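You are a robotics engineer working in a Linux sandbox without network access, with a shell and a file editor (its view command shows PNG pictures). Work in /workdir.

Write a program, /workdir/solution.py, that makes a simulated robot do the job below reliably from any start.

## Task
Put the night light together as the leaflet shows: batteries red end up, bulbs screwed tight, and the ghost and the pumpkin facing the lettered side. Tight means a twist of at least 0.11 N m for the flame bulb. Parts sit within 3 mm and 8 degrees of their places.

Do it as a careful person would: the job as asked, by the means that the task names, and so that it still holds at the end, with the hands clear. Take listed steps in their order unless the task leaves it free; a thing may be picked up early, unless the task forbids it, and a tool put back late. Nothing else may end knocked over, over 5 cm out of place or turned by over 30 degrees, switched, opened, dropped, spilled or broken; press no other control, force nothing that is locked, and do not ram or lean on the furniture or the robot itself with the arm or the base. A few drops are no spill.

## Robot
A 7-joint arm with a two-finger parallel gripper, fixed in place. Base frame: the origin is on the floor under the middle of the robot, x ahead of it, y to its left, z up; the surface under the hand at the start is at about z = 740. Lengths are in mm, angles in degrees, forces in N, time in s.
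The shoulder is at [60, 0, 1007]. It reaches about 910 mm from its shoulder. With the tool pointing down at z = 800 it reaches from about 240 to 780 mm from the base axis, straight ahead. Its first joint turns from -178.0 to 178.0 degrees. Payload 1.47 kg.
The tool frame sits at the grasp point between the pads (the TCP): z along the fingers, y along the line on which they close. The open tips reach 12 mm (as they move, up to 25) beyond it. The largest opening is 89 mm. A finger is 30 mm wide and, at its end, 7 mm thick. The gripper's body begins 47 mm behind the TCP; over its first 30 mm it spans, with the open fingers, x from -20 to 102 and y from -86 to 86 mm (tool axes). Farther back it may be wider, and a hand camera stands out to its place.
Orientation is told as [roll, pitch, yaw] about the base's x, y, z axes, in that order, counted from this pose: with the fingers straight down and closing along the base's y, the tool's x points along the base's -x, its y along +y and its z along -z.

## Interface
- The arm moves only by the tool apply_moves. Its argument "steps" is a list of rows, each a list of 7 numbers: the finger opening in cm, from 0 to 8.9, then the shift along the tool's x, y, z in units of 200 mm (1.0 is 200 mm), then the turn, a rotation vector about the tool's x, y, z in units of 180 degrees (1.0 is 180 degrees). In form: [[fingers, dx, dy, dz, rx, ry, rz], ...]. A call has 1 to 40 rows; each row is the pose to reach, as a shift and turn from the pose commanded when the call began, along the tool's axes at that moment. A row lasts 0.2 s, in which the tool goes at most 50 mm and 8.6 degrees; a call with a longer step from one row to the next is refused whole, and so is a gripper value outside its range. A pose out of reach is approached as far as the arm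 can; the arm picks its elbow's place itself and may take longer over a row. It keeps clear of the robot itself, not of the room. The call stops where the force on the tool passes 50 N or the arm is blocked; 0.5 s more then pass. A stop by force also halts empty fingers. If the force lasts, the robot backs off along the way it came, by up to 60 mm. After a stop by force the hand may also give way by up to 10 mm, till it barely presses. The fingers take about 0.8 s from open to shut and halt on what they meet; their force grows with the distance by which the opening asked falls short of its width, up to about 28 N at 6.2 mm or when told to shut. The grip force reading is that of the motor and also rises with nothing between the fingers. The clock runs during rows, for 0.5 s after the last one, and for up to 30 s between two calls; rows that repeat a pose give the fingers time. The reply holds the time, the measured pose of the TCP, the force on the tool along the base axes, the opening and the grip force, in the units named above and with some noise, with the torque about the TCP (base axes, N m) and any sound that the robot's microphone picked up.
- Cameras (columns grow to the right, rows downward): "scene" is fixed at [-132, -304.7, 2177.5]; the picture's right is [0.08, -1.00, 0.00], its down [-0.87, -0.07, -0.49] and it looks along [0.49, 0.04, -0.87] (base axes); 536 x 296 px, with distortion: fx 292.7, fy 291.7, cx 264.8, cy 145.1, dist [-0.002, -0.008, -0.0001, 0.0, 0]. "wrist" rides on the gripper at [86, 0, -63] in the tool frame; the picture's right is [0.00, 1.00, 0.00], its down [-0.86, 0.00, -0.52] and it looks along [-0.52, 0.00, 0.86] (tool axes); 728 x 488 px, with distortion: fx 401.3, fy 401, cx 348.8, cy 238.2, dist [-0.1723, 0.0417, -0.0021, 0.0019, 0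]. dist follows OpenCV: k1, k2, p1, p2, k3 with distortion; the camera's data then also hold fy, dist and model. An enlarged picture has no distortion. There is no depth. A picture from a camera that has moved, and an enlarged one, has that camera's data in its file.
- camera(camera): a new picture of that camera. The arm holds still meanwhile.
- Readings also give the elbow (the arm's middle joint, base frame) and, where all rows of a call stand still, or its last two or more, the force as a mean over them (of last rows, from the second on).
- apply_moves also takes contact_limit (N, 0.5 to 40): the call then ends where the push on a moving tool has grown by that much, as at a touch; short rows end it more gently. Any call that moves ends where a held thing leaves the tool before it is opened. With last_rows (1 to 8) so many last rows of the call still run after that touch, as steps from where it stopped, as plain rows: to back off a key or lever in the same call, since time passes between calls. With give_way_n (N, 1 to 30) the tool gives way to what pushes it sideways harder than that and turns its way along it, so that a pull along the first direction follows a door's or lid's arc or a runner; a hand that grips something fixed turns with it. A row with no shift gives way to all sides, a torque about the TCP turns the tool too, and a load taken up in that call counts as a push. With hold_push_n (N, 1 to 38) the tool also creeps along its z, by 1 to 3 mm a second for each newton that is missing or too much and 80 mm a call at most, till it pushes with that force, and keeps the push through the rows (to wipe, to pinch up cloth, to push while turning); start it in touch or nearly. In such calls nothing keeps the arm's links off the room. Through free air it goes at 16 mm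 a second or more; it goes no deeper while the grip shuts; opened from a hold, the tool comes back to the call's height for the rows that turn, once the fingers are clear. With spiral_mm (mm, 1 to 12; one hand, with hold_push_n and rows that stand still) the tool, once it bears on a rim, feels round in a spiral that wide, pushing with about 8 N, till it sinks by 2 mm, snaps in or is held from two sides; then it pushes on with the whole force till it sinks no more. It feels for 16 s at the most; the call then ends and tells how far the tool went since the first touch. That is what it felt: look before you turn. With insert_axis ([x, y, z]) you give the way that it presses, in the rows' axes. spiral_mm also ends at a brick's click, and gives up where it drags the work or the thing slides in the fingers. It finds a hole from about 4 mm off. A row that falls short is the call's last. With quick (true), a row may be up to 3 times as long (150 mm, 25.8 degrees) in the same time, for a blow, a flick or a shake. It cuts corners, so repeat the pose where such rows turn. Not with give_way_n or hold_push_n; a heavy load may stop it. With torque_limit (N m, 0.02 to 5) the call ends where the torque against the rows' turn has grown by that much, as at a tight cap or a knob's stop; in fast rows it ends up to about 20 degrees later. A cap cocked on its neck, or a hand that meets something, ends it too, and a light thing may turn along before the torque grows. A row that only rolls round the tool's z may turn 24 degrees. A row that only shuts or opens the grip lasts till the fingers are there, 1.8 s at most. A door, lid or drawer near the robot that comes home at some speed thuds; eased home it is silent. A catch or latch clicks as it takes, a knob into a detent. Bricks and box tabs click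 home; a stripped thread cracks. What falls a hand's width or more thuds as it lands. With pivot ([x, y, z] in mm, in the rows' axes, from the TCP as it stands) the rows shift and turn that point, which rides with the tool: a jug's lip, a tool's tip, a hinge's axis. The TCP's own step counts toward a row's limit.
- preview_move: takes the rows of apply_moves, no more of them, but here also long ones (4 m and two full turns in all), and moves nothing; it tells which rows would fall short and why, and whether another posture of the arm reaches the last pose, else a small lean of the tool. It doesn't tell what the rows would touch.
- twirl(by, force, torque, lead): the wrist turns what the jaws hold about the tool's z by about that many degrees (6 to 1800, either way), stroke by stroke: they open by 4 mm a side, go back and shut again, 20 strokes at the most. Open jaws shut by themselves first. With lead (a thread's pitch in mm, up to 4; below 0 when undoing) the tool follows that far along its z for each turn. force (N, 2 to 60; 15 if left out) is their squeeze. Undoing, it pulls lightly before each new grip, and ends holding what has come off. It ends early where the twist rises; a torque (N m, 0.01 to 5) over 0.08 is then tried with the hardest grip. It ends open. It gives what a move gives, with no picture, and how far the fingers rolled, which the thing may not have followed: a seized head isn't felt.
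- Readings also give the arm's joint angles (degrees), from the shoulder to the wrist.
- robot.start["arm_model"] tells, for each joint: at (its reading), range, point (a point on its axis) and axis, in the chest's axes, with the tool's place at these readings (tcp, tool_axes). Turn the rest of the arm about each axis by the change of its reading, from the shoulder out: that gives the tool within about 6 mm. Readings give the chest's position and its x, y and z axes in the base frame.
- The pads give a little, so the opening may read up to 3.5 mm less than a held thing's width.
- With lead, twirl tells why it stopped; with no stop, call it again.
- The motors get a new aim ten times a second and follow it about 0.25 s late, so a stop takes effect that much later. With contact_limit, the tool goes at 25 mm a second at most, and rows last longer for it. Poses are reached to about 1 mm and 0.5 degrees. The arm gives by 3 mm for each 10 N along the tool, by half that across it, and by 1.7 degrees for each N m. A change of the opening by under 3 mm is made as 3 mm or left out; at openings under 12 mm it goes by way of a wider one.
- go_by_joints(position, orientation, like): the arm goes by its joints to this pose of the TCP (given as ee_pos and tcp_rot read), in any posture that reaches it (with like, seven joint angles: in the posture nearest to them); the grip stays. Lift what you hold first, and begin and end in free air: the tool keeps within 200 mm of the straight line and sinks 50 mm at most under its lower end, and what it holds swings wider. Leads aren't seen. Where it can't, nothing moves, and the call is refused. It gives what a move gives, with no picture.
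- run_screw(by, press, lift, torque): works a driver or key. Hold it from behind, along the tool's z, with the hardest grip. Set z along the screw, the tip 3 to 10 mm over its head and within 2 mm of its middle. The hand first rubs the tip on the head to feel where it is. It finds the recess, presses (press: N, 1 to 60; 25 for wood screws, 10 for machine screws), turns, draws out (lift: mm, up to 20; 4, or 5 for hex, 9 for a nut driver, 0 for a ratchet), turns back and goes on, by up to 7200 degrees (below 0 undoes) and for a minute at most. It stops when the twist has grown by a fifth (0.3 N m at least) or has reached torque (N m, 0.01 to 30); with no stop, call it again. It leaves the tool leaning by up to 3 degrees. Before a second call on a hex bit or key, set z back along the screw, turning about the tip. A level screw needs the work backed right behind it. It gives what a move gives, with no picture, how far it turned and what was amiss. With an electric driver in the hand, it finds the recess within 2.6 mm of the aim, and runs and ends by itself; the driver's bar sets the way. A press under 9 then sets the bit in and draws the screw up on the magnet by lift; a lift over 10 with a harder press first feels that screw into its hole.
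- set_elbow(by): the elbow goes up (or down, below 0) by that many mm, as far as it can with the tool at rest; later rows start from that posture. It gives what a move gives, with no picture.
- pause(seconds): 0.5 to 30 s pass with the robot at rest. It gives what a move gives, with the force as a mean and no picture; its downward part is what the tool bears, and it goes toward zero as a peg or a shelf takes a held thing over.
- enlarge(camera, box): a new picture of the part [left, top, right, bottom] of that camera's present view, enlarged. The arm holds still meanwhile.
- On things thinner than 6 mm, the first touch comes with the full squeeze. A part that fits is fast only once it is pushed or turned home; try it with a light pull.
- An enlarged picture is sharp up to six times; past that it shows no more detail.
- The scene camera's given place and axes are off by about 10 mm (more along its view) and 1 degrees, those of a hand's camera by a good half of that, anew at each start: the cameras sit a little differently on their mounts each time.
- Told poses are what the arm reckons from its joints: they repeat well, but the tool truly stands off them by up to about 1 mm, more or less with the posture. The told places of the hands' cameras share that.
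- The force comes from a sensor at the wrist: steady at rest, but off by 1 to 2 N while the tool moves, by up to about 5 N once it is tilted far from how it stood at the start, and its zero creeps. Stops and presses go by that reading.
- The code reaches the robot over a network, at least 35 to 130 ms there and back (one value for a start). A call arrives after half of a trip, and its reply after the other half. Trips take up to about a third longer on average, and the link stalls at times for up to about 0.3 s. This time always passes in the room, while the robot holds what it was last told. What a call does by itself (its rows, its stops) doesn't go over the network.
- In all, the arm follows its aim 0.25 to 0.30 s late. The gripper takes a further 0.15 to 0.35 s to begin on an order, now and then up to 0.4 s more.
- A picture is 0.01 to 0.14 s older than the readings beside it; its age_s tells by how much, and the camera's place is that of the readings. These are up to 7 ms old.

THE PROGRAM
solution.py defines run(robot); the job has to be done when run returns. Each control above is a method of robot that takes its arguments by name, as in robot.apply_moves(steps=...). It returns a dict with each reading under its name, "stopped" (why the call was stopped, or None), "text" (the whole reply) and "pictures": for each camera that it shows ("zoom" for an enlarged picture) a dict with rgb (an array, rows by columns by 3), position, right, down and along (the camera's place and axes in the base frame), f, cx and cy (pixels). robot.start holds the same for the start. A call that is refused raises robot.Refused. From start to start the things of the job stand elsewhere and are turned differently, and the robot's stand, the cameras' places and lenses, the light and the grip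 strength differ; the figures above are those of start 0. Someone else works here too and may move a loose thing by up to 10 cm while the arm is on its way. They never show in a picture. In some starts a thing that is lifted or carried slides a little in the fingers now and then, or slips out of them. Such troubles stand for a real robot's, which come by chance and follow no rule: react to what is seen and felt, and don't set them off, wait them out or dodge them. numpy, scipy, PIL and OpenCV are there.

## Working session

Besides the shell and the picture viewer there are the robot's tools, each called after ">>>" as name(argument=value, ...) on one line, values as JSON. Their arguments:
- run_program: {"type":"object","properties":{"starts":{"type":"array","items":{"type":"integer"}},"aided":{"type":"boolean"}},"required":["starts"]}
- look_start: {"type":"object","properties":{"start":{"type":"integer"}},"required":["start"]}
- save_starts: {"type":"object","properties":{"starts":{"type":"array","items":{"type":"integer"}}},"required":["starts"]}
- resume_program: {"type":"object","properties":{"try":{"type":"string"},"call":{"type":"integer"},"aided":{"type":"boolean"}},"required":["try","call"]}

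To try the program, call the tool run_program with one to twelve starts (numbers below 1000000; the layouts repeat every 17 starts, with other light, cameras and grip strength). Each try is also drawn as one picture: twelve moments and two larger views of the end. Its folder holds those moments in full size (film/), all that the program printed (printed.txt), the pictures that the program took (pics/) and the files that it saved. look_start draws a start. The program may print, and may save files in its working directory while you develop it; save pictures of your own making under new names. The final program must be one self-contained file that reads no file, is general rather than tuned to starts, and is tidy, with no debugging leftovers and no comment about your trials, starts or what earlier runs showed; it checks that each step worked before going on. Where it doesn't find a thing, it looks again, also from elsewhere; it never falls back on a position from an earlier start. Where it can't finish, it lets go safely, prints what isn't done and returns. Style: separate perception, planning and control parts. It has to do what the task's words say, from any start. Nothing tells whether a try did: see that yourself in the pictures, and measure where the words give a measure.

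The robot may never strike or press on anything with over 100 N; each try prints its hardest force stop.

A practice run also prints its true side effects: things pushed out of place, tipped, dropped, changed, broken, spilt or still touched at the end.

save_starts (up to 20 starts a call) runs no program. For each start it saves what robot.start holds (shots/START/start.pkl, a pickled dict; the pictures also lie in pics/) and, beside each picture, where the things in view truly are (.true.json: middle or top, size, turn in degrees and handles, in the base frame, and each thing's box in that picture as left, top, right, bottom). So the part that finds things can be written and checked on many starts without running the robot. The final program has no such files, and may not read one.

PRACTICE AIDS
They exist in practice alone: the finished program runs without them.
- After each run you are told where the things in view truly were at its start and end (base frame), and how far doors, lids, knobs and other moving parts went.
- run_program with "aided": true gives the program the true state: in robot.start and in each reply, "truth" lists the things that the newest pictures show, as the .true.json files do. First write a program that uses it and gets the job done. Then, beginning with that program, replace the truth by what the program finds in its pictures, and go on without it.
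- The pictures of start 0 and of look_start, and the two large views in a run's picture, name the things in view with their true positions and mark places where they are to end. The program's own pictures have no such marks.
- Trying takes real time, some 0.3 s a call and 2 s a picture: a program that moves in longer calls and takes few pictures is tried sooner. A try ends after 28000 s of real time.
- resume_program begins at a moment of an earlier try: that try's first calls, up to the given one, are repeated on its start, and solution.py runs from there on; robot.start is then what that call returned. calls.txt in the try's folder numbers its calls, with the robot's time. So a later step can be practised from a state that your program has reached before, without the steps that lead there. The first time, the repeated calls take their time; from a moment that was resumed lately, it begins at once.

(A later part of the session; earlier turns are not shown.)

```bash
cd /workdir; sed -n 135,165p src/b_models.py; cat src/d1_mat.py src/d2_find.py
```

```text
        self.mat = self.stand = self.leaflet = None
        self.things = []
        self.losses = []  # where things were last seen that have to be found again
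        self.doubts = []  # things that a nearer look didn't bear out

    def lose(self, thing):
        self.things.remove(thing)
        self.losses.append(thing.middle)

    def doubt(self, thing):
        self.lose(thing)
        self.doubts.append(thing)

    @property
    def decoys(self):
        """What was doubted twice in the same place."""
        return [a for a, b in combinations(self.doubts, 2)
                if np.linalg.norm(a.middle - b.middle) < 15]

    @property
    def load(self):
        return next((thing for thing in self.things if thing.held is not None), None)

    def loose(self, kind=None):
        return [thing for thing in self.things
                if thing.tube is None and thing.held is None and kind in (None, thing.kind)]

    def on_tube(self, tube, kind=None):
        return [thing for thing in self.things if thing.tube == tube and kind in (None, thing.kind)]

    def perched(self, thing):
PLAN_CELL = 3.0
PLAN_POINTS = grid_points(np.arange(-500, 1150, PLAN_CELL), np.arange(-1050, 1050, PLAN_CELL), [0])
PLAN_POINTS = PLAN_POINTS.reshape(550, 700, 3)


def mat_masks(views):
    """The pixels in the greenest of the colours that cover much of these views."""
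    red, yellow, light = np.stack([log_colour(view.rgb, 1.5) for view in views], axis=1)
    counts, reds, yellows = np.histogram2d(red[light > 4.3], yellow[light > 4.3], 80,
                                           [(-0.4, 0.4), (-0.2, 0.6)])
    counts = cv2.GaussianBlur(counts, (0, 0), 1.5)
    i, j = np.nonzero((counts >= cv2.dilate(counts, np.ones((7, 7)))) & (counts > red.size / 2000))
    mat_red, mat_yellow = min(zip(reds[i], yellows[j]), default=(-0.1, 0.17),
                              key=lambda colour: 2 * colour[0] - colour[1])
    return ((np.abs(red - mat_red) < 0.075) & (light > 4.0)
            & (yellow - red > max(mat_yellow - mat_red - 0.09, 0.1)))


def plan_votes(views, masks, z):
    """For each cell of a floor plan at height z: how many views see it, how many in the mask."""
    points = PLAN_POINTS + z * UP
    seen, marked = np.zeros((2,) + points.shape[:2])
    for view, mask in zip(views, masks):
        pixels = view.project(points)
        visible = view.framed(pixels)
        visible[visible] = ~view.behind_fingers(points[visible], margin=6.0)
        seen += visible
        marked += visible & (sample(mask.astype(np.float32), pixels) > 0.5)
    return seen, marked


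def largest_patch(mask):
    count, labels, stats, _ = cv2.connectedComponentsWithStats(mask.astype(np.uint8))
    return labels == 1 + stats[1:, cv2.CC_STAT_AREA].argmax() if count > 1 else mask


def find_mat(views):
    """The pose of the part of the mat that is seen (y away from the robot), and if that is all."""
    seen, green = plan_votes(views, mat_masks(views), MAT_Z)
    mask = cv2.morphologyEx((green > 0.45 * seen).astype(np.uint8), cv2.MORPH_OPEN, np.ones((5, 5)))
    _, labels, stats, _ = cv2.connectedComponentsWithStats(mask)
    mask[stats[labels, cv2.CC_STAT_AREA] < 400] = 0
    points = PLAN_POINTS[largest_patch(cv2.dilate(mask, np.ones((45, 45))) > 0) & (mask > 0)]
    if len(points) < 500:
        return None, False
    middle, size, angle = cv2.minAreaRect(points[:, :2].astype(np.float32))
    angle += 90 * (size[0] < size[1])
    angle += 180 * (level(angle + 90)[:2] @ middle < 0)
    whole = np.all(np.abs(np.sort(size)[::-1] - 2 * MAT_HALF) < 30)
    return Pose([*middle, MAT_Z], turn(UP, angle)), bool(whole)


def white_balance(views):
    """The gains that give the mat its own colour."""
    colour = np.median(np.array([view.rgb for view in views])[mat_masks(views)], axis=0)
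    return MAT_COLOUR / MAT_COLOUR[1] * colour[1] / colour


class Skin:
    """Points on a painted surface, each of which stands for the same area."""

    def __init__(self, points, normals, paints, spacing):
        self.points, self.normals = np.array(points), np.array(normals)
        self.layers = np.array([LAYERS.index(paint) for paint in paints])
        self.cell = spacing ** 2


def part_skin(shape):
    spacing = np.clip(shape.radius / 3, 3.5, 7.5)
    return Skin(*shape.surface(spacing), spacing)


def stand_skin():
    plate = plate_points(12.0)
    plate = plate[np.linalg.norm(plate[:, None, :2] - TUBE_TOPS[:, :2], axis=2).min(axis=1) > 18]
    tube, normals, paints = TUBE.surface(12.0)
    return Skin(np.vstack([plate] + [tube + top for top in TUBE_TOPS]),
                np.vstack([np.tile(UP, (len(plate), 1))] + [normals] * 3),
                ["dark"] * len(plate) + list(paints) * 3, 12.0)


def leaflet_skin():
    """The lower border of the sheet, and the desk before it."""
    xs = np.arange(-200.0, 201, 10)
    sheet = np.vstack([xs[:, None] * EX + up * unit(LEAFLET_TOP) for up in (4, 14, 24, 34)]
                      + [x * EX + np.arange(44, 150, 10)[:, None] * unit(LEAFLET_TOP)
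                         for x in (-206, -196, 196, 206)])
    desk = grid_points(xs, [-4, -14], [0])
    normals = [unit(np.cross(EX, LEAFLET_TOP))] * len(sheet) + [UP] * len(desk)
    return Skin(np.vstack([sheet, desk]), normals, ["print"] * len(sheet) + ["wood"] * len(desk), 10)


SKINS = {kind: part_skin(shape) for kind, shape in SHAPES.items()}


class Match(NamedTuple):
    pose: Pose
    score: float  # the area in the right paint less that in a wrong one, over all views
    area: float

    @property
    def share(self):
        return self.score / max(self.area, 1.0)


class Evidence:
    """The paints in some views, leaving out the pixels that known things cover."""

    def __init__(self, views, clouds=()):
        self.views = list(views)
        self.free = [~view.finger_mask for view in self.views]
        self.cover(clouds)

    def cover(self, clouds):
        self.free = [free & ~view.silhouette(clouds, 1.0)
                     for view, free in zip(self.views, self.free)]

    def best(self, skin, about, places, frames):
        """The best match of a skin, with its point 'about' at any place in any orientation."""
        score, area = np.zeros((2, len(frames), len(places)))
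        points, middle = skin.points - about, places.mean(axis=0)
        reach = np.linalg.norm(points, axis=1).max() + np.ptp(places, axis=0).max()
        for view, free in zip(self.views, self.free):
            depth = view.camera.local(middle)[2]
            if depth < 1 or not view.framed(view.project(middle), -reach * view.f[0] / depth):
                continue
            cell = skin.cell * np.sum((view.eye - middle) ** 2) / np.sum((view.eye - places) ** 2, 1)
            for i, R in enumerate(frames):
                offsets = points @ R.T
                facing = np.sum(skin.normals @ R.T * unit(view.eye - middle - offsets), axis=1)
                front = facing > 0.1
                pixels = view.project(places[:, None] + offsets[front])
                u, v = np.moveaxis(np.clip(pixels + 0.5, 0, view.size - 1).astype(int), -1, 0)
                weight = cell[:, None] * facing[front] * (free[v, u] & view.framed(pixels))
                right = view.paints[skin.layers[front], v, u]
                wrong = (1 - right) * (1 - 0.7 * view.paints[-1, v, u])
                score[i] += np.sum(weight * (right - wrong), axis=1)
                area[i] += weight.sum(axis=1)
        i, j = np.unravel_index(score.argmax(), score.shape)
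        return Match(Pose(places[j] - frames[i] @ about, frames[i]), score[i, j], area[i, j])

    def match(self, skin, pose):
        return self.best(skin, np.zeros(3), pose.p[None], pose.R[None])

    def search(self, skin, pose, about, reach, swivel, steps, plane=np.eye(3)):
        """The best match, shifted along the plane's x and y and turned about its z."""
        for step, angle in steps:
            span = np.arange(-round(reach / step), round(reach / step) + 1) * step
            count = round(swivel / angle)
            turns = [turn(plane[:, 2], k * angle) for k in range(-count, count + (swivel < 180))]
            found = self.best(skin, about, pose(about) + grid_points(span, span, [0]) @ plane.T,
                              np.array(turns) @ pose.R)
            pose, reach, swivel = found.pose, step, min(swivel, angle)
        return found

    def on_desk(self, thing):
        """The share of mat and wood in a band about a thing's silhouette."""
        bands = [free & view.silhouette([thing.cloud], 9.0) & ~view.silhouette([thing.cloud], 3.0)
                 for view, free in zip(self.views, self.free)]
        desk = sum(np.sum(1 - view.paint("print")[band]) for view, band in zip(self.views, bands))
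        return desk / max(np.sum(bands), 1)

    def spots(self, paint, world, z, radius, least, border=0):
        """Places on and about the mat where the views agree on a patch of this paint."""
        half = MAT_HALF + border
        xs, ys = (np.arange(-h, h, PLAN_CELL) for h in half)
        points = world.mat(grid_points(xs, ys, [z - MAT_Z])).reshape(len(xs), len(ys), 3)
        seen, marked = np.zeros((2, len(xs), len(ys)), np.float32)
        for view, free in zip(self.views, self.free):
            pixels = view.project(points)
            visible = view.framed(pixels) * sample(np.float32(free), pixels)
            seen += visible
            marked += visible * sample(view.paint(paint), pixels)
        if paint == "wood":
            marked *= world.near_mat(points, -15)
        seen, marked = (cv2.GaussianBlur(m, (0, 0), radius / PLAN_CELL) for m in (seen, marked))
        votes = marked / (seen + 0.2)
        window = np.ones((2 * round(1.5 * radius / PLAN_CELL) + 5,) * 2)
        peaks = (votes >= cv2.dilate(votes, window)) & (votes > least)
        return points[peaks][np.argsort(-votes[peaks])][:10]


def fixtures(world):
    """Convex clouds for the stand's posts and tubes, and for the leaflet."""
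    clouds = [pose(shape.cloud) for shape, pose in world.solids(without=world.things)]
    if world.leaflet is not None:
        clouds.append(world.leaflet(leaflet_points(20.0, margin=3.0)))
    return clouds


def clouds_of(things):
    return [thing.cloud for thing in things if thing.held is None]


def find_leaflet(views, world):
    skin, evidence = leaflet_skin(), Evidence(views)
    start = Pose([*world.mat([0, MAT_HALF[1] + 60, 0])[:2], DESK_Z], world.mat.R)
    found = max((evidence.search(skin, start.shifted(u * start.R[:, 0]), np.zeros(3), 70, 15,
                                 ((14, 5), (4, 1.5), (1.5, 0.5))) for u in (-130, 0, 130)),
                key=lambda match: match.score)
    return found.pose if found.share > 0.4 else None


def stand_body(world):
    """The tubes and what sits on them, in the stand's frame."""
    return STAND_BODY + [(thing.shape, world.stand.inverse() @ thing.pose)
                         for thing in world.things if thing.tube is not None]


STAND_STEPS = ((15, 10), (5, 3), (2, 1))


def spot_stand(views, world):
    """The rough pose of the stand, by its paints alone, or None."""
    skin, evidence = stand_skin(), Evidence(views)
    spots = evidence.spots("dark", world, MAT_Z + STAND_THICKNESS, 35.0, 0.3, 130)
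    found = [evidence.search(skin, Pose([*spot[:2], MAT_Z]), np.zeros(3), 75, 90, STAND_STEPS)
             for spot in spots if world.near_mat(spot, 0)]
    best = max(found, key=lambda match: match.score, default=None)
    return best.pose if best and best.share > 0.1 else None


def lettered_way(views, stand):
    """This pose of the stand or its half turn, whichever has the bats on its -y side."""
    wings = (BATS[:, None] + grid_points(np.arange(-12, 13, 3), [-3, 0, 3], [0])).reshape(-1, 3)
    plain, evidence = Skin(wings, [UP] * len(wings), ["dark"] * len(wings), 3.0), Evidence(views)
    return min(stand, stand @ Pose(R=turn(UP, 180)), key=lambda p: evidence.match(plain, p).share)


def find_stand(views, world):
    """The pose of the stand, which may have been pushed from its known place, or None."""
    found = Evidence(views).search(stand_skin(), world.stand, np.zeros(3), 120, 50, STAND_STEPS)
    pose, share = fit_outline(views, stand_body(world), found.pose, standing(MAT_Z, 1.0),
                              spans=(6.0, 3.0, 1.5))
    return pose if share > 0.45 else None


def standing(z, spread):
    return lambda pose: np.r_[pose.axis[:2] / 0.001, (pose.p[2] - z) / spread]


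def resting(world, shape, pose):
    """A prior for a shape that lies about so, perhaps across the edge of the mat."""
    tilt = angle_between(pose.axis, UP)
    under = world.support(pose(shape.cloud))
    under = np.r_[under, [world.support(pose(shape.cloud), slack).mean() for slack in (-3, 3)]]
    uneven, upright = np.ptp(under) > 0.1, tilt < 25 or tilt > 165
    axis = np.sign(pose.axis[2]) * UP if upright else pose.axis
    z = under.mean() + shape.rest_height(angle_between(axis, UP))
    lean = 0.15 if uneven else 0.01 if upright else 0.1

    def prior(other):
        leaning = (other.axis - axis)[:2] if upright else (other.axis - axis)[2:]
        return np.r_[leaning / lean, (other(shape.middle)[2] - z) / (3.0 if uneven else 0.7 if upright else 1.2)]
    return prior


def rest_pose(world, shape, spot, tilt, yaw=0.0):
    R = turn(UP, yaw) @ turn(EY, tilt)
    middle = np.array([*spot[:2], world.support(spot) + shape.rest_height(tilt)])
    return Pose(middle - R @ shape.middle, R)


def find_parts(views, world, border=130):
    """Adds to the world those of the missing things that these views show."""
    evidence = Evidence(views, fixtures(world) + clouds_of(world.things + world.decoys))
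    guesses = []
    for name, kind in KINDS.items():
        if not world.missing(name):
            continue
        shape, slim = SHAPES[name], name == "battery"
        heights = (DESK_Z + 10, MAT_Z + 20) if slim else (MAT_Z + 0.4 * shape.height,)
        for z in heights:
            for spot in evidence.spots(kind.paint, world, z, 0.6 * shape.radius,
                                       0.06 if slim else 0.12, border):
                for tilt in kind.rests:
                    found = evidence.search(SKINS[name], rest_pose(world, shape, spot, tilt),
                                            shape.middle, 24, 180 * (tilt % 180 > 0),
                                            ((6, 30), (2, 10)))
                    usual = tilt == 0 or (name in ("bulb", "battery") and tilt < 180)
                    guesses.append((found.score * (1.0 if usual else 0.9), name, found))
    for _, name, found in sorted(guesses, key=lambda guess: -guess[0]):
        thing = Thing(name, found.pose)
        if not world.missing(name) or not shows(evidence.match(SKINS[name], found.pose), thing):
            continue
        others = world.solids()
        thing.pose, share = fit_outline(views, thing.body, thing.pose,
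                                        resting(world, thing.shape, thing.pose), others)
        inside = min(shape.distance(pose.local(thing.cloud)).min() for shape, pose in others)
        if (share > (0.42 if name == "battery" else 0.55) and inside > -5
                and evidence.on_desk(thing) > 0.65
                and shows(evidence.match(SKINS[name], thing.pose), thing)):
            world.things.append(thing)
            evidence.cover(clouds_of([thing]))


def full_area(thing):
    """About the area of a thing in one view."""
    return len(SKINS[thing.kind].points) * SKINS[thing.kind].cell / 4


def shows(match, thing):
    return match.share > 0.25 and match.area > 0.35 * full_area(thing)


def vanished(views, world):
    """The loose things that these views should show and don't."""
    gone = []
    for thing in world.loose():
        others = [other for other in world.things if other is not thing]
        match = Evidence(views, fixtures(world) + clouds_of(others)).match(SKINS[thing.kind],
                                                                           thing.pose)
        if thing.kind != "cup" and match.area > 0.5 * full_area(thing) and match.share < -0.1:
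            gone.append(thing)
    return gone


def near(pose, spread, lean, frame=np.eye(3)):
    """A prior for a pose close to this one, with spreads along the axes of a frame."""
    return lambda other: np.r_[(other.p - pose.p) @ frame / spread,
                               (other.axis - pose.axis) @ frame / lean]


def relocate(view, world, thing):
    """Updates the pose of a loose thing from a near view. Returns whether it is there."""
    others = [other for other in world.things if other is not thing]
    evidence, skin = Evidence([view], fixtures(world) + clouds_of(others)), SKINS[thing.kind]
    perched = world.perched(thing)

    def fitted(start):
        prior = near(start, 2.0, 0.1) if perched else resting(world, thing.shape, start)
        return fit_outline([view], thing.body, start, prior, world.solids(without=[thing]))

    pose, share = fitted(thing.pose)
    if share < 0.75 and not perched:
        found = evidence.search(skin, thing.pose, thing.shape.middle, 20, 60 * (25 < thing.tilt < 165),
                                ((4, 15), (1.5, 5)))
        pose, share = max((pose, share), fitted(found.pose), key=lambda fit: fit[1])
    if thing.kind == "battery":
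        flipped = pose.turned(turn(pose.R[:, 1], 180), pose(thing.shape.middle))
        pose = max(pose, flipped, key=lambda way: evidence.match(skin, way).score)
    match = evidence.match(skin, pose)
    if share < 0.4 or (match.area > 0.2 * full_area(thing) and share + match.share < 0.6):
        return False
    if np.linalg.norm(pose.p - thing.pose.p) > 5:
        thing.face_known = thing.kind not in FACES
    thing.pose = pose
    return True


def find_in_hand(view, world, thing):
    """Updates how a thing sits between the fingers. Returns whether it is there."""
    tool, others = view.tool, world.solids()
    evidence, skin = Evidence([view]), SKINS[thing.kind]

    def fitted(start):
        return fit_outline([view], thing.body, start, near(start, (3, 1, 3), (0.1, 0.03, 0.1), tool.R),
                           others, spans=(3.0, 1.5, 0.8))

    pose, share = fitted(tool @ thing.held)
    if share < 0.8:
        found = evidence.search(skin, tool @ thing.held, thing.shape.middle, 15, 32,
                                ((3, 8), (1, 3)), tool.R[:, [2, 0, 1]])
        pose, share = max((pose, share), fitted(found.pose), key=lambda fit: fit[1])
    if share < 0.45 or share + evidence.match(skin, pose).share < 0.7:
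        return False
    thing.pose, thing.held = pose, tool.inverse() @ pose
    return True


def follow_stand(view, world):
    """Updates the pose of the stand from a near view. Returns whether it is there."""
    load = [(world.load.shape, world.load.pose)] if world.load else []
    loose = [(thing.shape, thing.pose) for thing in world.loose()]
    pose, share = fit_outline([view], stand_body(world), world.stand,
                              near(world.stand, (3, 3, 0.3), 0.001), load + loose)
    if share > 0.55:
        world.move_stand(pose)
    return share > 0.55


def find_candle(views, world, tube):
    """The top of this tube, fitted together with what sits on it."""
    top, parts = world.tube_top(tube), world.on_tube(tube)
    body = [(TUBE, Pose())] + [(thing.shape, top.inverse() @ thing.pose) for thing in parts
                               if thing.checked]
    others = [(shape, pose) for shape, pose in world.solids(without=parts)
              if np.linalg.norm(pose.p - top.p) > 1]
    others += [(thing.shape, thing.pose) for thing in world.things
               if thing.held is not None or (thing in parts and not thing.checked)]
    return fit_outline(views, body, top, near(top, (1.5, 1.5, 1.0), 0.001), others, (2.0, 1.5, 0.8))


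def painted_area(view, paint, cloud):
    """The area in square mm that this paint covers within the silhouette of a cloud."""
    pixel = np.linalg.norm(cloud.mean(axis=0) - view.eye) / view.f[0]
    return np.sum(view.paint(paint)[view.silhouette([cloud], 0.0)] > 0.8) * pixel ** 2


def find_on_tube(view, world, thing, top):
    """Updates the pose of a thing that was put on this tube's top. Returns whether it is there."""
    entering, _, let_go, seated = KINDS[thing.kind].heights
    if thing.kind == "battery":
        mouth = top(8.5 * np.vstack([CIRCLE, CIRCLE + 0.7 * UP]))
        if painted_area(view, "blue", mouth) < 8:  # seated, it shows nothing but its red end
            thing.pose = top.shifted(seated * UP)
            return painted_area(view, "red", mouth) > 4
    expected, others = seated if thing.tight else let_go, world.solids(without=[thing])
    best, best_share = None, 0.5
    for height in np.r_[expected, np.arange(seated + 3, entering + 6, 5)]:
        start = Pose(top.p + height * UP, thing.pose.upright().R)
        pose, share = fit_outline([view], thing.body, start, near(start, (0.8, 0.8, 4), 0.05),
                                  others, spans=(3.0, 1.5, 0.8))
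        if share > best_share:
            best, best_share = pose, share + 0.1 * (height == expected)
        if best_share > 0.85:
            break
    if best is not None:
        thing.pose = best
    return best is not None


FACE_ANGLES, FACE_HEIGHTS = np.arange(360.0), np.arange(13.0, 38.0)


def face_marks(kind):
    """Where the face is dark, by height and by angle from its middle."""
    return np.array([[any(cv2.pointPolygonTest(np.float32(mark), (abs(wrap(angle)), height), False)
                          >= 0 for mark in FACES[kind]) for angle in FACE_ANGLES]
                     for height in FACE_HEIGHTS], float)


FACE_MARKS = {kind: face_marks(kind) for kind in FACES}


def face_scores(views, world, thing):
    """For each turn of a shade about its axis: the marks that are seen less those that lack."""
    out = np.array([level(angle - 90) for angle in FACE_ANGLES])
    radii = thing.shape.side_radius(FACE_HEIGHTS)
    points = thing.pose(radii[:, None, None] * out + FACE_HEIGHTS[:, None, None] * UP)
    normals = unit(out - np.gradient(radii)[:, None, None] * UP) @ thing.pose.R.T
    seen, dark = np.zeros((2,) + points.shape[:2])
    others = world.solids(without=[thing])
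    for view in views:
        weight = np.clip(np.sum(normals * unit(view.eye - points), axis=2) * 5 - 1, 0, 1)
        weight[weight > 0] *= view.sees(points[weight > 0], others, margin=2.0)
        if weight.sum() > 50:
            red = sample(np.float32(view.rgb[..., 0]), view.project(points))
            seen += weight
            dark += weight * np.clip(3 - 5 * red / np.percentile(red[weight > 0], 65), 0, 1)
    dark, seen = dark / np.maximum(seen, 1), np.minimum(seen, 1)
    marks = FACE_MARKS[thing.kind]
    hits, shown = (np.array([np.sum(np.roll(marks, k, axis=1) * image) for k in range(360)])
                   / marks.sum() for image in (dark, seen))
    return 2 * hits - shown


def read_face(views, world, thing):
    """Turns a shade's pose to where its face fits these views best, or is least ruled out.

    Returns whether the face was seen well.
    """
    score = face_scores(views, world, thing)
    spin = int(score.argmax())
    rival = score[np.abs(wrap(FACE_ANGLES - spin)) > 15].max()
    well_seen = bool(score[spin] > max(0.16, rival + 0.11))
    if well_seen or not thing.face_known or score[0] < -0.3:
        if score[spin] < 0.05:
            spin = int(gaussian_filter1d(score, 25, mode="wrap").argmax())
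        thing.pose, thing.face_known = thing.pose @ Pose(R=turn(UP, spin)), well_seen
        if thing.held is not None:
            thing.held = thing.held @ Pose(R=turn(UP, spin))
    return well_seen
```

```bash
cd /workdir; cat src/m_scout.py src/n_job.py
```

```text
def surroundings(*clouds):
    """The corners of a box around these points, with a margin."""
    points = np.vstack(clouds)
    return grid_points(*np.transpose([points.min(axis=0) - 4, points.max(axis=0) + 4]))


class Scout:
    """Takes the camera about and keeps the world up to date."""

    def __init__(self, mover):
        self.mover, self.hand = mover, mover.hand
        self.planner, self.world = mover.planner, mover.world

    def _views_from(self, tools):
        views = []
        for tool in filter(None, tools):
            if self.world.load is None:
                self.hand.asked_opening = 89.0
            try:
                self.mover.travel(tool)
            except Setback:
                continue
            views.append(self.hand.look())
        return views

    def overviews(self, targets, height=430.0):
        return self._views_from(self.planner.overview(target, self.hand.joints, height)
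                                for target in targets)

    def _sweep(self, xs=(-390, -130, 130, 390), y=0, height=430.0):
        targets = self.world.mat(grid_points(xs, [y], [0]))
        backward = self.world.mat.local(self.hand.pose.p)[0] > 0
        return self.overviews(targets[::-1] if backward else targets, height)

    def _find_mat(self):
        """Looks along what is seen of the mat, or else round about, till all of it is seen."""
        first, views = self.hand.present_view(), []
        mat = find_mat([first])[0]
        alongs, azimuths = [0, 0, -250, 250], [0, 50, -50, 100, -100]
        while azimuths:
            target = (mat(alongs.pop(0) * EX) if mat is not None and alongs
                      else 500 * level(azimuths.pop(0)) + MAT_Z * UP)
            if not views:
                self.mover.untwist(self.planner.overview(target, self.hand.joints, 520.0)
                                   or self.hand.pose)
            views += self.overviews([target], 520.0)
            mat, whole = find_mat([first] + views)
            if whole:
                break
        if mat is None:
            raise Setback("the mat isn't found")
        self.world.mat = mat
        return views

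    def _find_fixtures(self, views):
        self.world.mat = find_mat(views)[0] or self.world.mat
        self.world.leaflet = find_leaflet(views, self.world) or self.world.leaflet

    def _calibrated_views(self):
        """Pictures of the whole mat and of the stand, with the camera calibrated on them."""
        world, calibration, views = self.world, self.hand.calibration, self._find_mat()
        for height in (430.0, 480.0, 380.0):
            views += self._sweep(height=height)
            calibration.balance, calibration.mount_error = white_balance(views), Pose()
            self._find_fixtures(views)
            world.stand = spot_stand(views, world)
            if world.stand is not None:
                near_views = self._views_from(self.planner.calibration_views(self.hand.joints))
                if calibrate(views + near_views, world) > 0.6 and len(near_views) > 2:
                    self._find_fixtures(views)
                    return views + near_views
            views = []
        raise Setback("the stand isn't found")

    def survey(self):
        """Finds the mat, the leaflet, the stand and the parts."""
        world, views = self.world, self._calibrated_views()
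        world.stand = lettered_way(views, world.stand)
        find_parts(views, world)
        for thing in world.things:
            if thing.kind in FACES:
                read_face(views, world, thing)
                thing.face_known = False
        self.search()

    def recover_stand(self):
        """Finds the stand again after it was moved."""
        for height in (400.0, 480.0, 340.0):
            pose = find_stand(self.overviews([self.world.stand.p], height), self.world)
            if pose is not None:
                return self.world.move_stand(pose)
        raise Setback("the stand isn't found")

    def _update(self, views, border):
        world = self.world
        world.move_stand(find_stand(views, world) or world.stand)
        for thing in vanished(views, world):
            world.lose(thing)
        find_parts(views, world, border)

    def search(self):
        """Looks ever wider, and from ever other places, while parts are missing."""
        world = self.world

        def about_losses():
            spots = [[*(spot + side * world.mat.R[:, 0])[:2], MAT_Z]
                     for spot in world.losses[-2:] for side in (-70, 70)]
            return self.overviews(np.array(spots), 380.0)

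        looks = ((about_losses, 160), (self._sweep, 160),
                 (lambda: self._sweep((-480, -260, 0, 260, 480), 190, 380.0), 280),
                 (lambda: self._sweep((-560, -320, -100, 100, 320, 560), -60, 330.0), 280))
        for look, border in looks:
            views = [] if world.complete else look()
            if views:
                self._update(views, border)
        world.losses.clear()
        if not world.complete:
            world.doubts.clear()

    def close_view(self, target, cloud, azimuth):
        """An enlarged picture of these points, taken toward about this azimuth; or None."""
        tool = (self.planner.close_view(target, self.hand.joints, azimuth)
                or self.planner.close_view(target, self.hand.joints))
        if tool is None:
            return None
        self.mover.travel(tool)
        return self.hand.look_at(surroundings(cloud))

    def find_face(self, thing):
        """Looks at a shade from the sides where its face may be, till it is seen."""
        views = []
        for _ in range(4):
            wider = thing.middle + 1.5 * (thing.cloud - thing.middle)
            view = self.close_view(thing.middle, wider, heading(thing.pose.R[:, 1]))
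            if view is None:
                return
            self.confirm(view, thing)
            views.append(view)
            if read_face(views, self.world, thing):
                return

    def find_on_stand(self, thing, sides):
        """Looks for a part on its tube, and for its face. Returns whether the part is there.

        The sides count from the lettered one; None is the place where the camera is now.
        """
        world, present = self.world, False
        for side in sides:
            top = world.tube_top(thing.tube)
            cloud = np.vstack([thing.cloud, top(TUBE.cloud)])
            view = (self.hand.look_at(surroundings(cloud)) if side is None
                    else self.close_view(thing.middle, cloud, heading(top.R[:, 1]) + side))
            if view is None:
                continue
            seen, share = find_candle([view], world, thing.tube)
            if share < 0.4:
                if side is not None:
                    self.recover_stand()
                continue
            world.move_stand(world.stand.shifted(seen.p - top.p))
            if find_on_tube(view, world, thing, seen):
                present = True
                if thing.kind not in FACES or read_face([view], world, thing):
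                    return True
        thing.face_known = thing.kind not in FACES
        return present

    def confirm(self, view, thing):
        """Updates the pose of a loose thing from a near view, or goes to find it."""
        if not relocate(view, self.world, thing):
            self.give_up(thing, "wasn't where it had been seen")

    def give_up(self, thing, reason):
        """Drops what is known of a loose thing, and searches for it anew."""
        self.world.doubt(thing)
        self.search()
        raise Setback(f"the {thing.kind} {reason}")


# =============================================================================
# The job
# =============================================================================

# The leaflet's order; the outer candles go first, as they are lower than the middle one.
STEPS = [*product(("collar", "battery", "bulb"), (0, 2, 1)),
         ("ghost", 0), ("corn", 2), ("pumpkin", 1)]
TUBE_NAMES = ("left", "middle", "right")
MOST_TRIES = 10
SEAT_TOLERANCE, FACE_TOLERANCE = 2.8, 4.5


class Assembler:
    """Puts the parts on their tubes, and checks each before it goes on."""

    def __init__(self, robot):
        self.hand, self.world = Hand(robot), World()
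        self.planner = Planner(self.hand.model, self.world, self.hand.told_mount)
        self.mover = Mover(self.hand, self.planner)
        self.scout = Scout(self.mover)

    def undone(self):
        return [(kind, tube) for kind, tube in STEPS
                if not any(thing.checked for thing in self.world.on_tube(tube, kind))]

    def assemble(self):
        """Does the steps in their order. A tube on which one fails gets no further parts."""
        barred = set()
        for kind, tube in self.undone():
            if tube not in barred and not self.complete(kind, tube):
                barred.add(tube)

    def review(self):
        """Checks the shades once more, now that all work about them is over."""
        for kind, tube in STEPS[-3:]:
            for shade in self.world.on_tube(tube, kind):
                shade.checked = False
                self.complete(kind, tube)

    def complete(self, kind, tube):
        for _ in range(MOST_TRIES):
            try:
                self.attempt(kind, tube)
                return True
            except Setback as setback:
                print(f"{kind}, {TUBE_NAMES[tube]} tube: {setback}")
        return False

    def attempt(self, kind, tube):
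        """Takes this step on from wherever it stands."""
        world = self.world
        if world.load is not None:
            self.park(world.load)
        if world.missing(kind) and not world.on_tube(tube, kind):
            self.look_on_tube(kind, tube)
        fresh = not world.on_tube(tube, kind)
        if fresh:
            self.fit(self.fetch(kind, tube), tube)
        thing = world.on_tube(tube, kind)[0]
        if not thing.tight:
            self.screw(thing)
        self.inspect(thing, from_here=fresh)
        thing.checked = True

    def look_on_tube(self, kind, tube):
        """A part that is missing may have slipped onto its tube."""
        thing = Thing(kind, self.world.tube_top(tube).shifted(KINDS[kind].heights[2] * UP))
        thing.tube = tube
        self.world.things.append(thing)
        try:
            present = self.scout.find_on_stand(thing, sides=(0,))
        finally:
            self.world.things.remove(thing)
        if present:
            self.world.things.append(thing)

    def fetch(self, kind, tube):
        """Returns a part of this kind, held so that it can go on the tube."""
        for _ in range(5):
            if self.world.losses or not self.world.loose(kind):
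                self.scout.search()
            if not self.world.loose(kind):
                raise Setback("the part isn't found")
            for thing in self.world.loose(kind):
                if not thing.face_known:
                    self.scout.find_face(thing)
            grasp = self.planner.next_grasp(kind, tube)
            if grasp is None:
                self.scout.give_up(self.world.loose(kind)[0], "is out of the hand's reach")
            try:
                taken = self.take(grasp)
            except Setback:
                grasp.thing.failures.append(grasp.tool.R)
                raise
            if taken and grasp.fitting:
                return grasp.thing
            if taken:
                self.park(grasp.thing)
        raise Setback("no good grasp was found")

    def take(self, grasp):
        """Looks at a thing from above and lifts it. Returns False if it calls for a new plan."""
        thing, planned, world = grasp.thing, grasp.tool, self.world
        self.hand.asked_opening = grasp.opening
        self.mover.travel(planned.shifted(HOVER * approach(planned)))
        view = self.hand.look()
        self.scout.confirm(view, thing)
        gone = vanished([view], world)
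        for other in gone:
            world.lose(other)
        if gone or not grasp.tool.close_to(planned, 7, 10):
            return False
        rise = 110 if world.perched(thing) else 50
        self.mover.grip(grasp)
        self.mover.shift(rise * UP, step=15)
        return True

    def check_grip(self, view, thing):
        if not find_in_hand(view, self.world, thing):
            raise Setback(f"the {thing.kind} doesn't sit well in the fingers")
        if thing.kind in FACES:
            read_face([view], self.world, thing)

    def park(self, thing):
        """Puts the held thing down on a free place of the mat."""
        hand, goal = self.hand, self.planner.parking(thing, thing.held, self.hand.opening)[0]
        goal = goal or self.planner.any_place(thing)
        self.mover.travel(goal.shifted(50 * UP) @ thing.held.inverse())
        find_in_hand(hand.look(), self.world, thing)
        tool = goal @ thing.held.inverse()
        self.mover.go(tool.shifted(50 * UP))
        if not self.mover.go(tool.shifted(8 * UP), step=4, contact_limit=3):
            self.mover.go(tool.shifted(-12 * UP), step=1, contact_limit=2.5)
        self.mover.release()
        thing.parked = True

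    def placed(self, thing, top, height):
        """The pose of a part on a tube's axis, turned no more than it must be."""
        return Pose(top.p + height * UP, top.R if thing.kind in FACES else thing.pose.upright().R)

    def bring(self, thing, tube):
        """Carries the held part to over its tube, and finds both there."""
        world, height, just_found = self.world, KINDS[thing.kind].heights[0] + 35, False
        for _ in range(4):
            goal = self.planner.fitting(thing, thing.held, self.hand.opening, tube,
                                        self.hand.joints)[0]
            if goal is None:
                break
            self.mover.travel(Pose(world.tube_top(tube).p + height * UP, goal.R)
                              @ thing.held.inverse())
            view = self.hand.look()
            self.check_grip(view, thing)
            if not (follow_stand(view, world) or just_found):
                self.scout.recover_stand()
                just_found = True
            elif thing.pose.close_to(self.placed(thing, world.tube_top(tube), height), 7, 8):
                return
        raise Setback(f"the {thing.kind} can't go on its tube in this grasp")

    def fit(self, thing, tube):
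        """Puts the held part on its tube and lets go."""
        world, (entering, _, let_go, seated) = self.world, KINDS[thing.kind].heights
        for aside in np.array([(0, 0, 0), (0, 0, 0), (1.5, 0, 0), (-1.5, 0, 0)]):
            self.bring(thing, tube)
            top, gap = world.tube_top(tube), 25 if thing.kind == "collar" else 10
            self.mover.go(self.placed(thing, top, entering + gap) @ thing.held.inverse())
            view = self.hand.look_at(surroundings(thing.cloud, top(TUBE.cloud * [1, 1, 0.6])))
            self.check_grip(view, thing)
            top, share = find_candle([view], world, tube)
            aside = turn(UP, heading(top.p - view.eye)) @ aside
            if share > 0.4 and self.lower(thing, top.shifted(aside)):
                self.mover.release()
                thing.tube, thing.pose = tube, self.placed(thing, top, seated if thing.tight else let_go)
                return
        raise Setback(f"the {thing.kind} doesn't go on")

    def lower(self, thing, top):
        """Feels the held part down onto a tube. If it doesn't engage, lifts it off again."""
        entering, engaged, _, _ = KINDS[thing.kind].heights
        tool = self.placed(thing, top, 0) @ thing.held.inverse()
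        self.mover.go(tool.shifted((entering + 6) * UP))
        self.mover.go(tool.shifted((entering + 4) * UP))
        release, before = self.planner.release_height(thing, top), np.inf
        stopped = self.mover.go(tool.shifted(release * UP), step=1.5, contact_limit=4)
        while stopped and release + 2 < thing.pose.p[2] - top.p[2] < before - 0.7:
            before = thing.pose.p[2] - top.p[2]
            stopped = self.mover.shift((release - before) * UP, step=1.0, contact_limit=4)
        height = thing.pose.p[2] - top.p[2]
        if height > engaged:
            self.mover.shift((entering + 15 - height) * UP, step=8)
        return height <= engaged

    def screw(self, bulb):
        """Takes a bulb that sits on its tube from above, and turns it tight."""
        hand, tool = self.hand, self.planner.screwing(bulb, self.hand.joints)
        if tool is None:
            raise Setback("the hand has no way to the bulb")
        hand.asked_opening, foot = 46.0, bulb.pose.p
        self.mover.travel(tool.shifted(50 * UP))
        self.locate(bulb, from_here=True)
        if bulb.tilt > 6 or self.misfit(bulb)[2] > 9:
            self.take_back(bulb, "isn't on its thread")
        if not hand.pose.close_to(tool, 60, 3):
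            self.mover.travel(tool.shifted(50 * UP))
        tool = tool.shifted(bulb.pose.p - foot)
        self.mover.go(tool.shifted(45 * UP))
        self.mover.go(tool, step=3, contact_limit=4)
        if hand.pose.close_to(tool, 3, 3):
            self.mover.go(tool)
            bulb.tight = any(hand.twirl(1440, TIGHTENING_TORQUE) for _ in range(3))
            hand.set_fingers(46.0)
        self.mover.shift(55 * UP, step=15)
        if not bulb.tight:
            raise Setback("the bulb didn't get tight")

    def misfit(self, thing):
        """How far a part is from its seat, in the stand's axes."""
        return self.world.tube_top(thing.tube).local(thing.pose.p) - KINDS[thing.kind].heights[3] * UP

    def locate(self, thing, from_here):
        """Finds a part on its tube; if need be from several sides."""
        if not self.scout.find_on_stand(thing, [None] * from_here + [0, 40, -40]):
            self.world.lose(thing)
            raise Setback(f"the {thing.kind} isn't on its tube")

    def take_back(self, thing, fault):
        """Counts a part as loose again, to be fitted anew."""
        thing.tube, thing.tight = None, thing.kind != "bulb"
        raise Setback(f"the {thing.kind} {fault}")

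    def fault(self, thing):
        """What is wrong with how a part sits on its tube, or None."""
        askew = wrap(heading(thing.pose.R[:, 1]) - heading(self.world.stand.R[:, 1]))
        if np.linalg.norm(self.misfit(thing)) > SEAT_TOLERANCE or thing.tilt > 6:
            return "isn't seated"
        if not thing.face_known:
            return "doesn't show its face"
        if thing.kind in FACES and abs(askew) > FACE_TOLERANCE:
            return f"is turned by {askew:.0f} degrees"
        return None

    def inspect(self, thing, from_here):
        """Checks that a part sits in its place, the right way round. A fault gets a second look."""
        self.locate(thing, from_here)
        if from_here and self.fault(thing):
            self.locate(thing, from_here=False)
        if self.fault(thing) and thing.kind == "bulb":
            thing.tight = False
            raise Setback("the bulb isn't screwed home")
        if self.fault(thing):
            self.take_back(thing, self.fault(thing))
        thing.pose = self.placed(thing, self.world.tube_top(thing.tube), KINDS[thing.kind].heights[3])

    def withdraw(self):
        """Puts down whatever the hand still holds, and takes the hand clear."""
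        for _ in range(3):
            try:
                if self.world.load is not None:
                    self.park(self.world.load)
                self.mover.travel(self.planner.aloft(self.hand.pose)[0])
                return
            except Setback as setback:
                print(f"withdrawing: {setback}")


def run(robot):
    assembler = Assembler(robot)
    try:
        assembler.scout.survey()
        assembler.assemble()
        assembler.review()
    except (Setback, robot.Refused) as trouble:
        print(f"Giving up: {trouble}")
    assembler.withdraw()
    undone = [f"{kind} on the {TUBE_NAMES[tube]} tube" for kind, tube in assembler.undone()]
    print("Not done: " + ", ".join(undone) if undone else "The night light is put together.")
```

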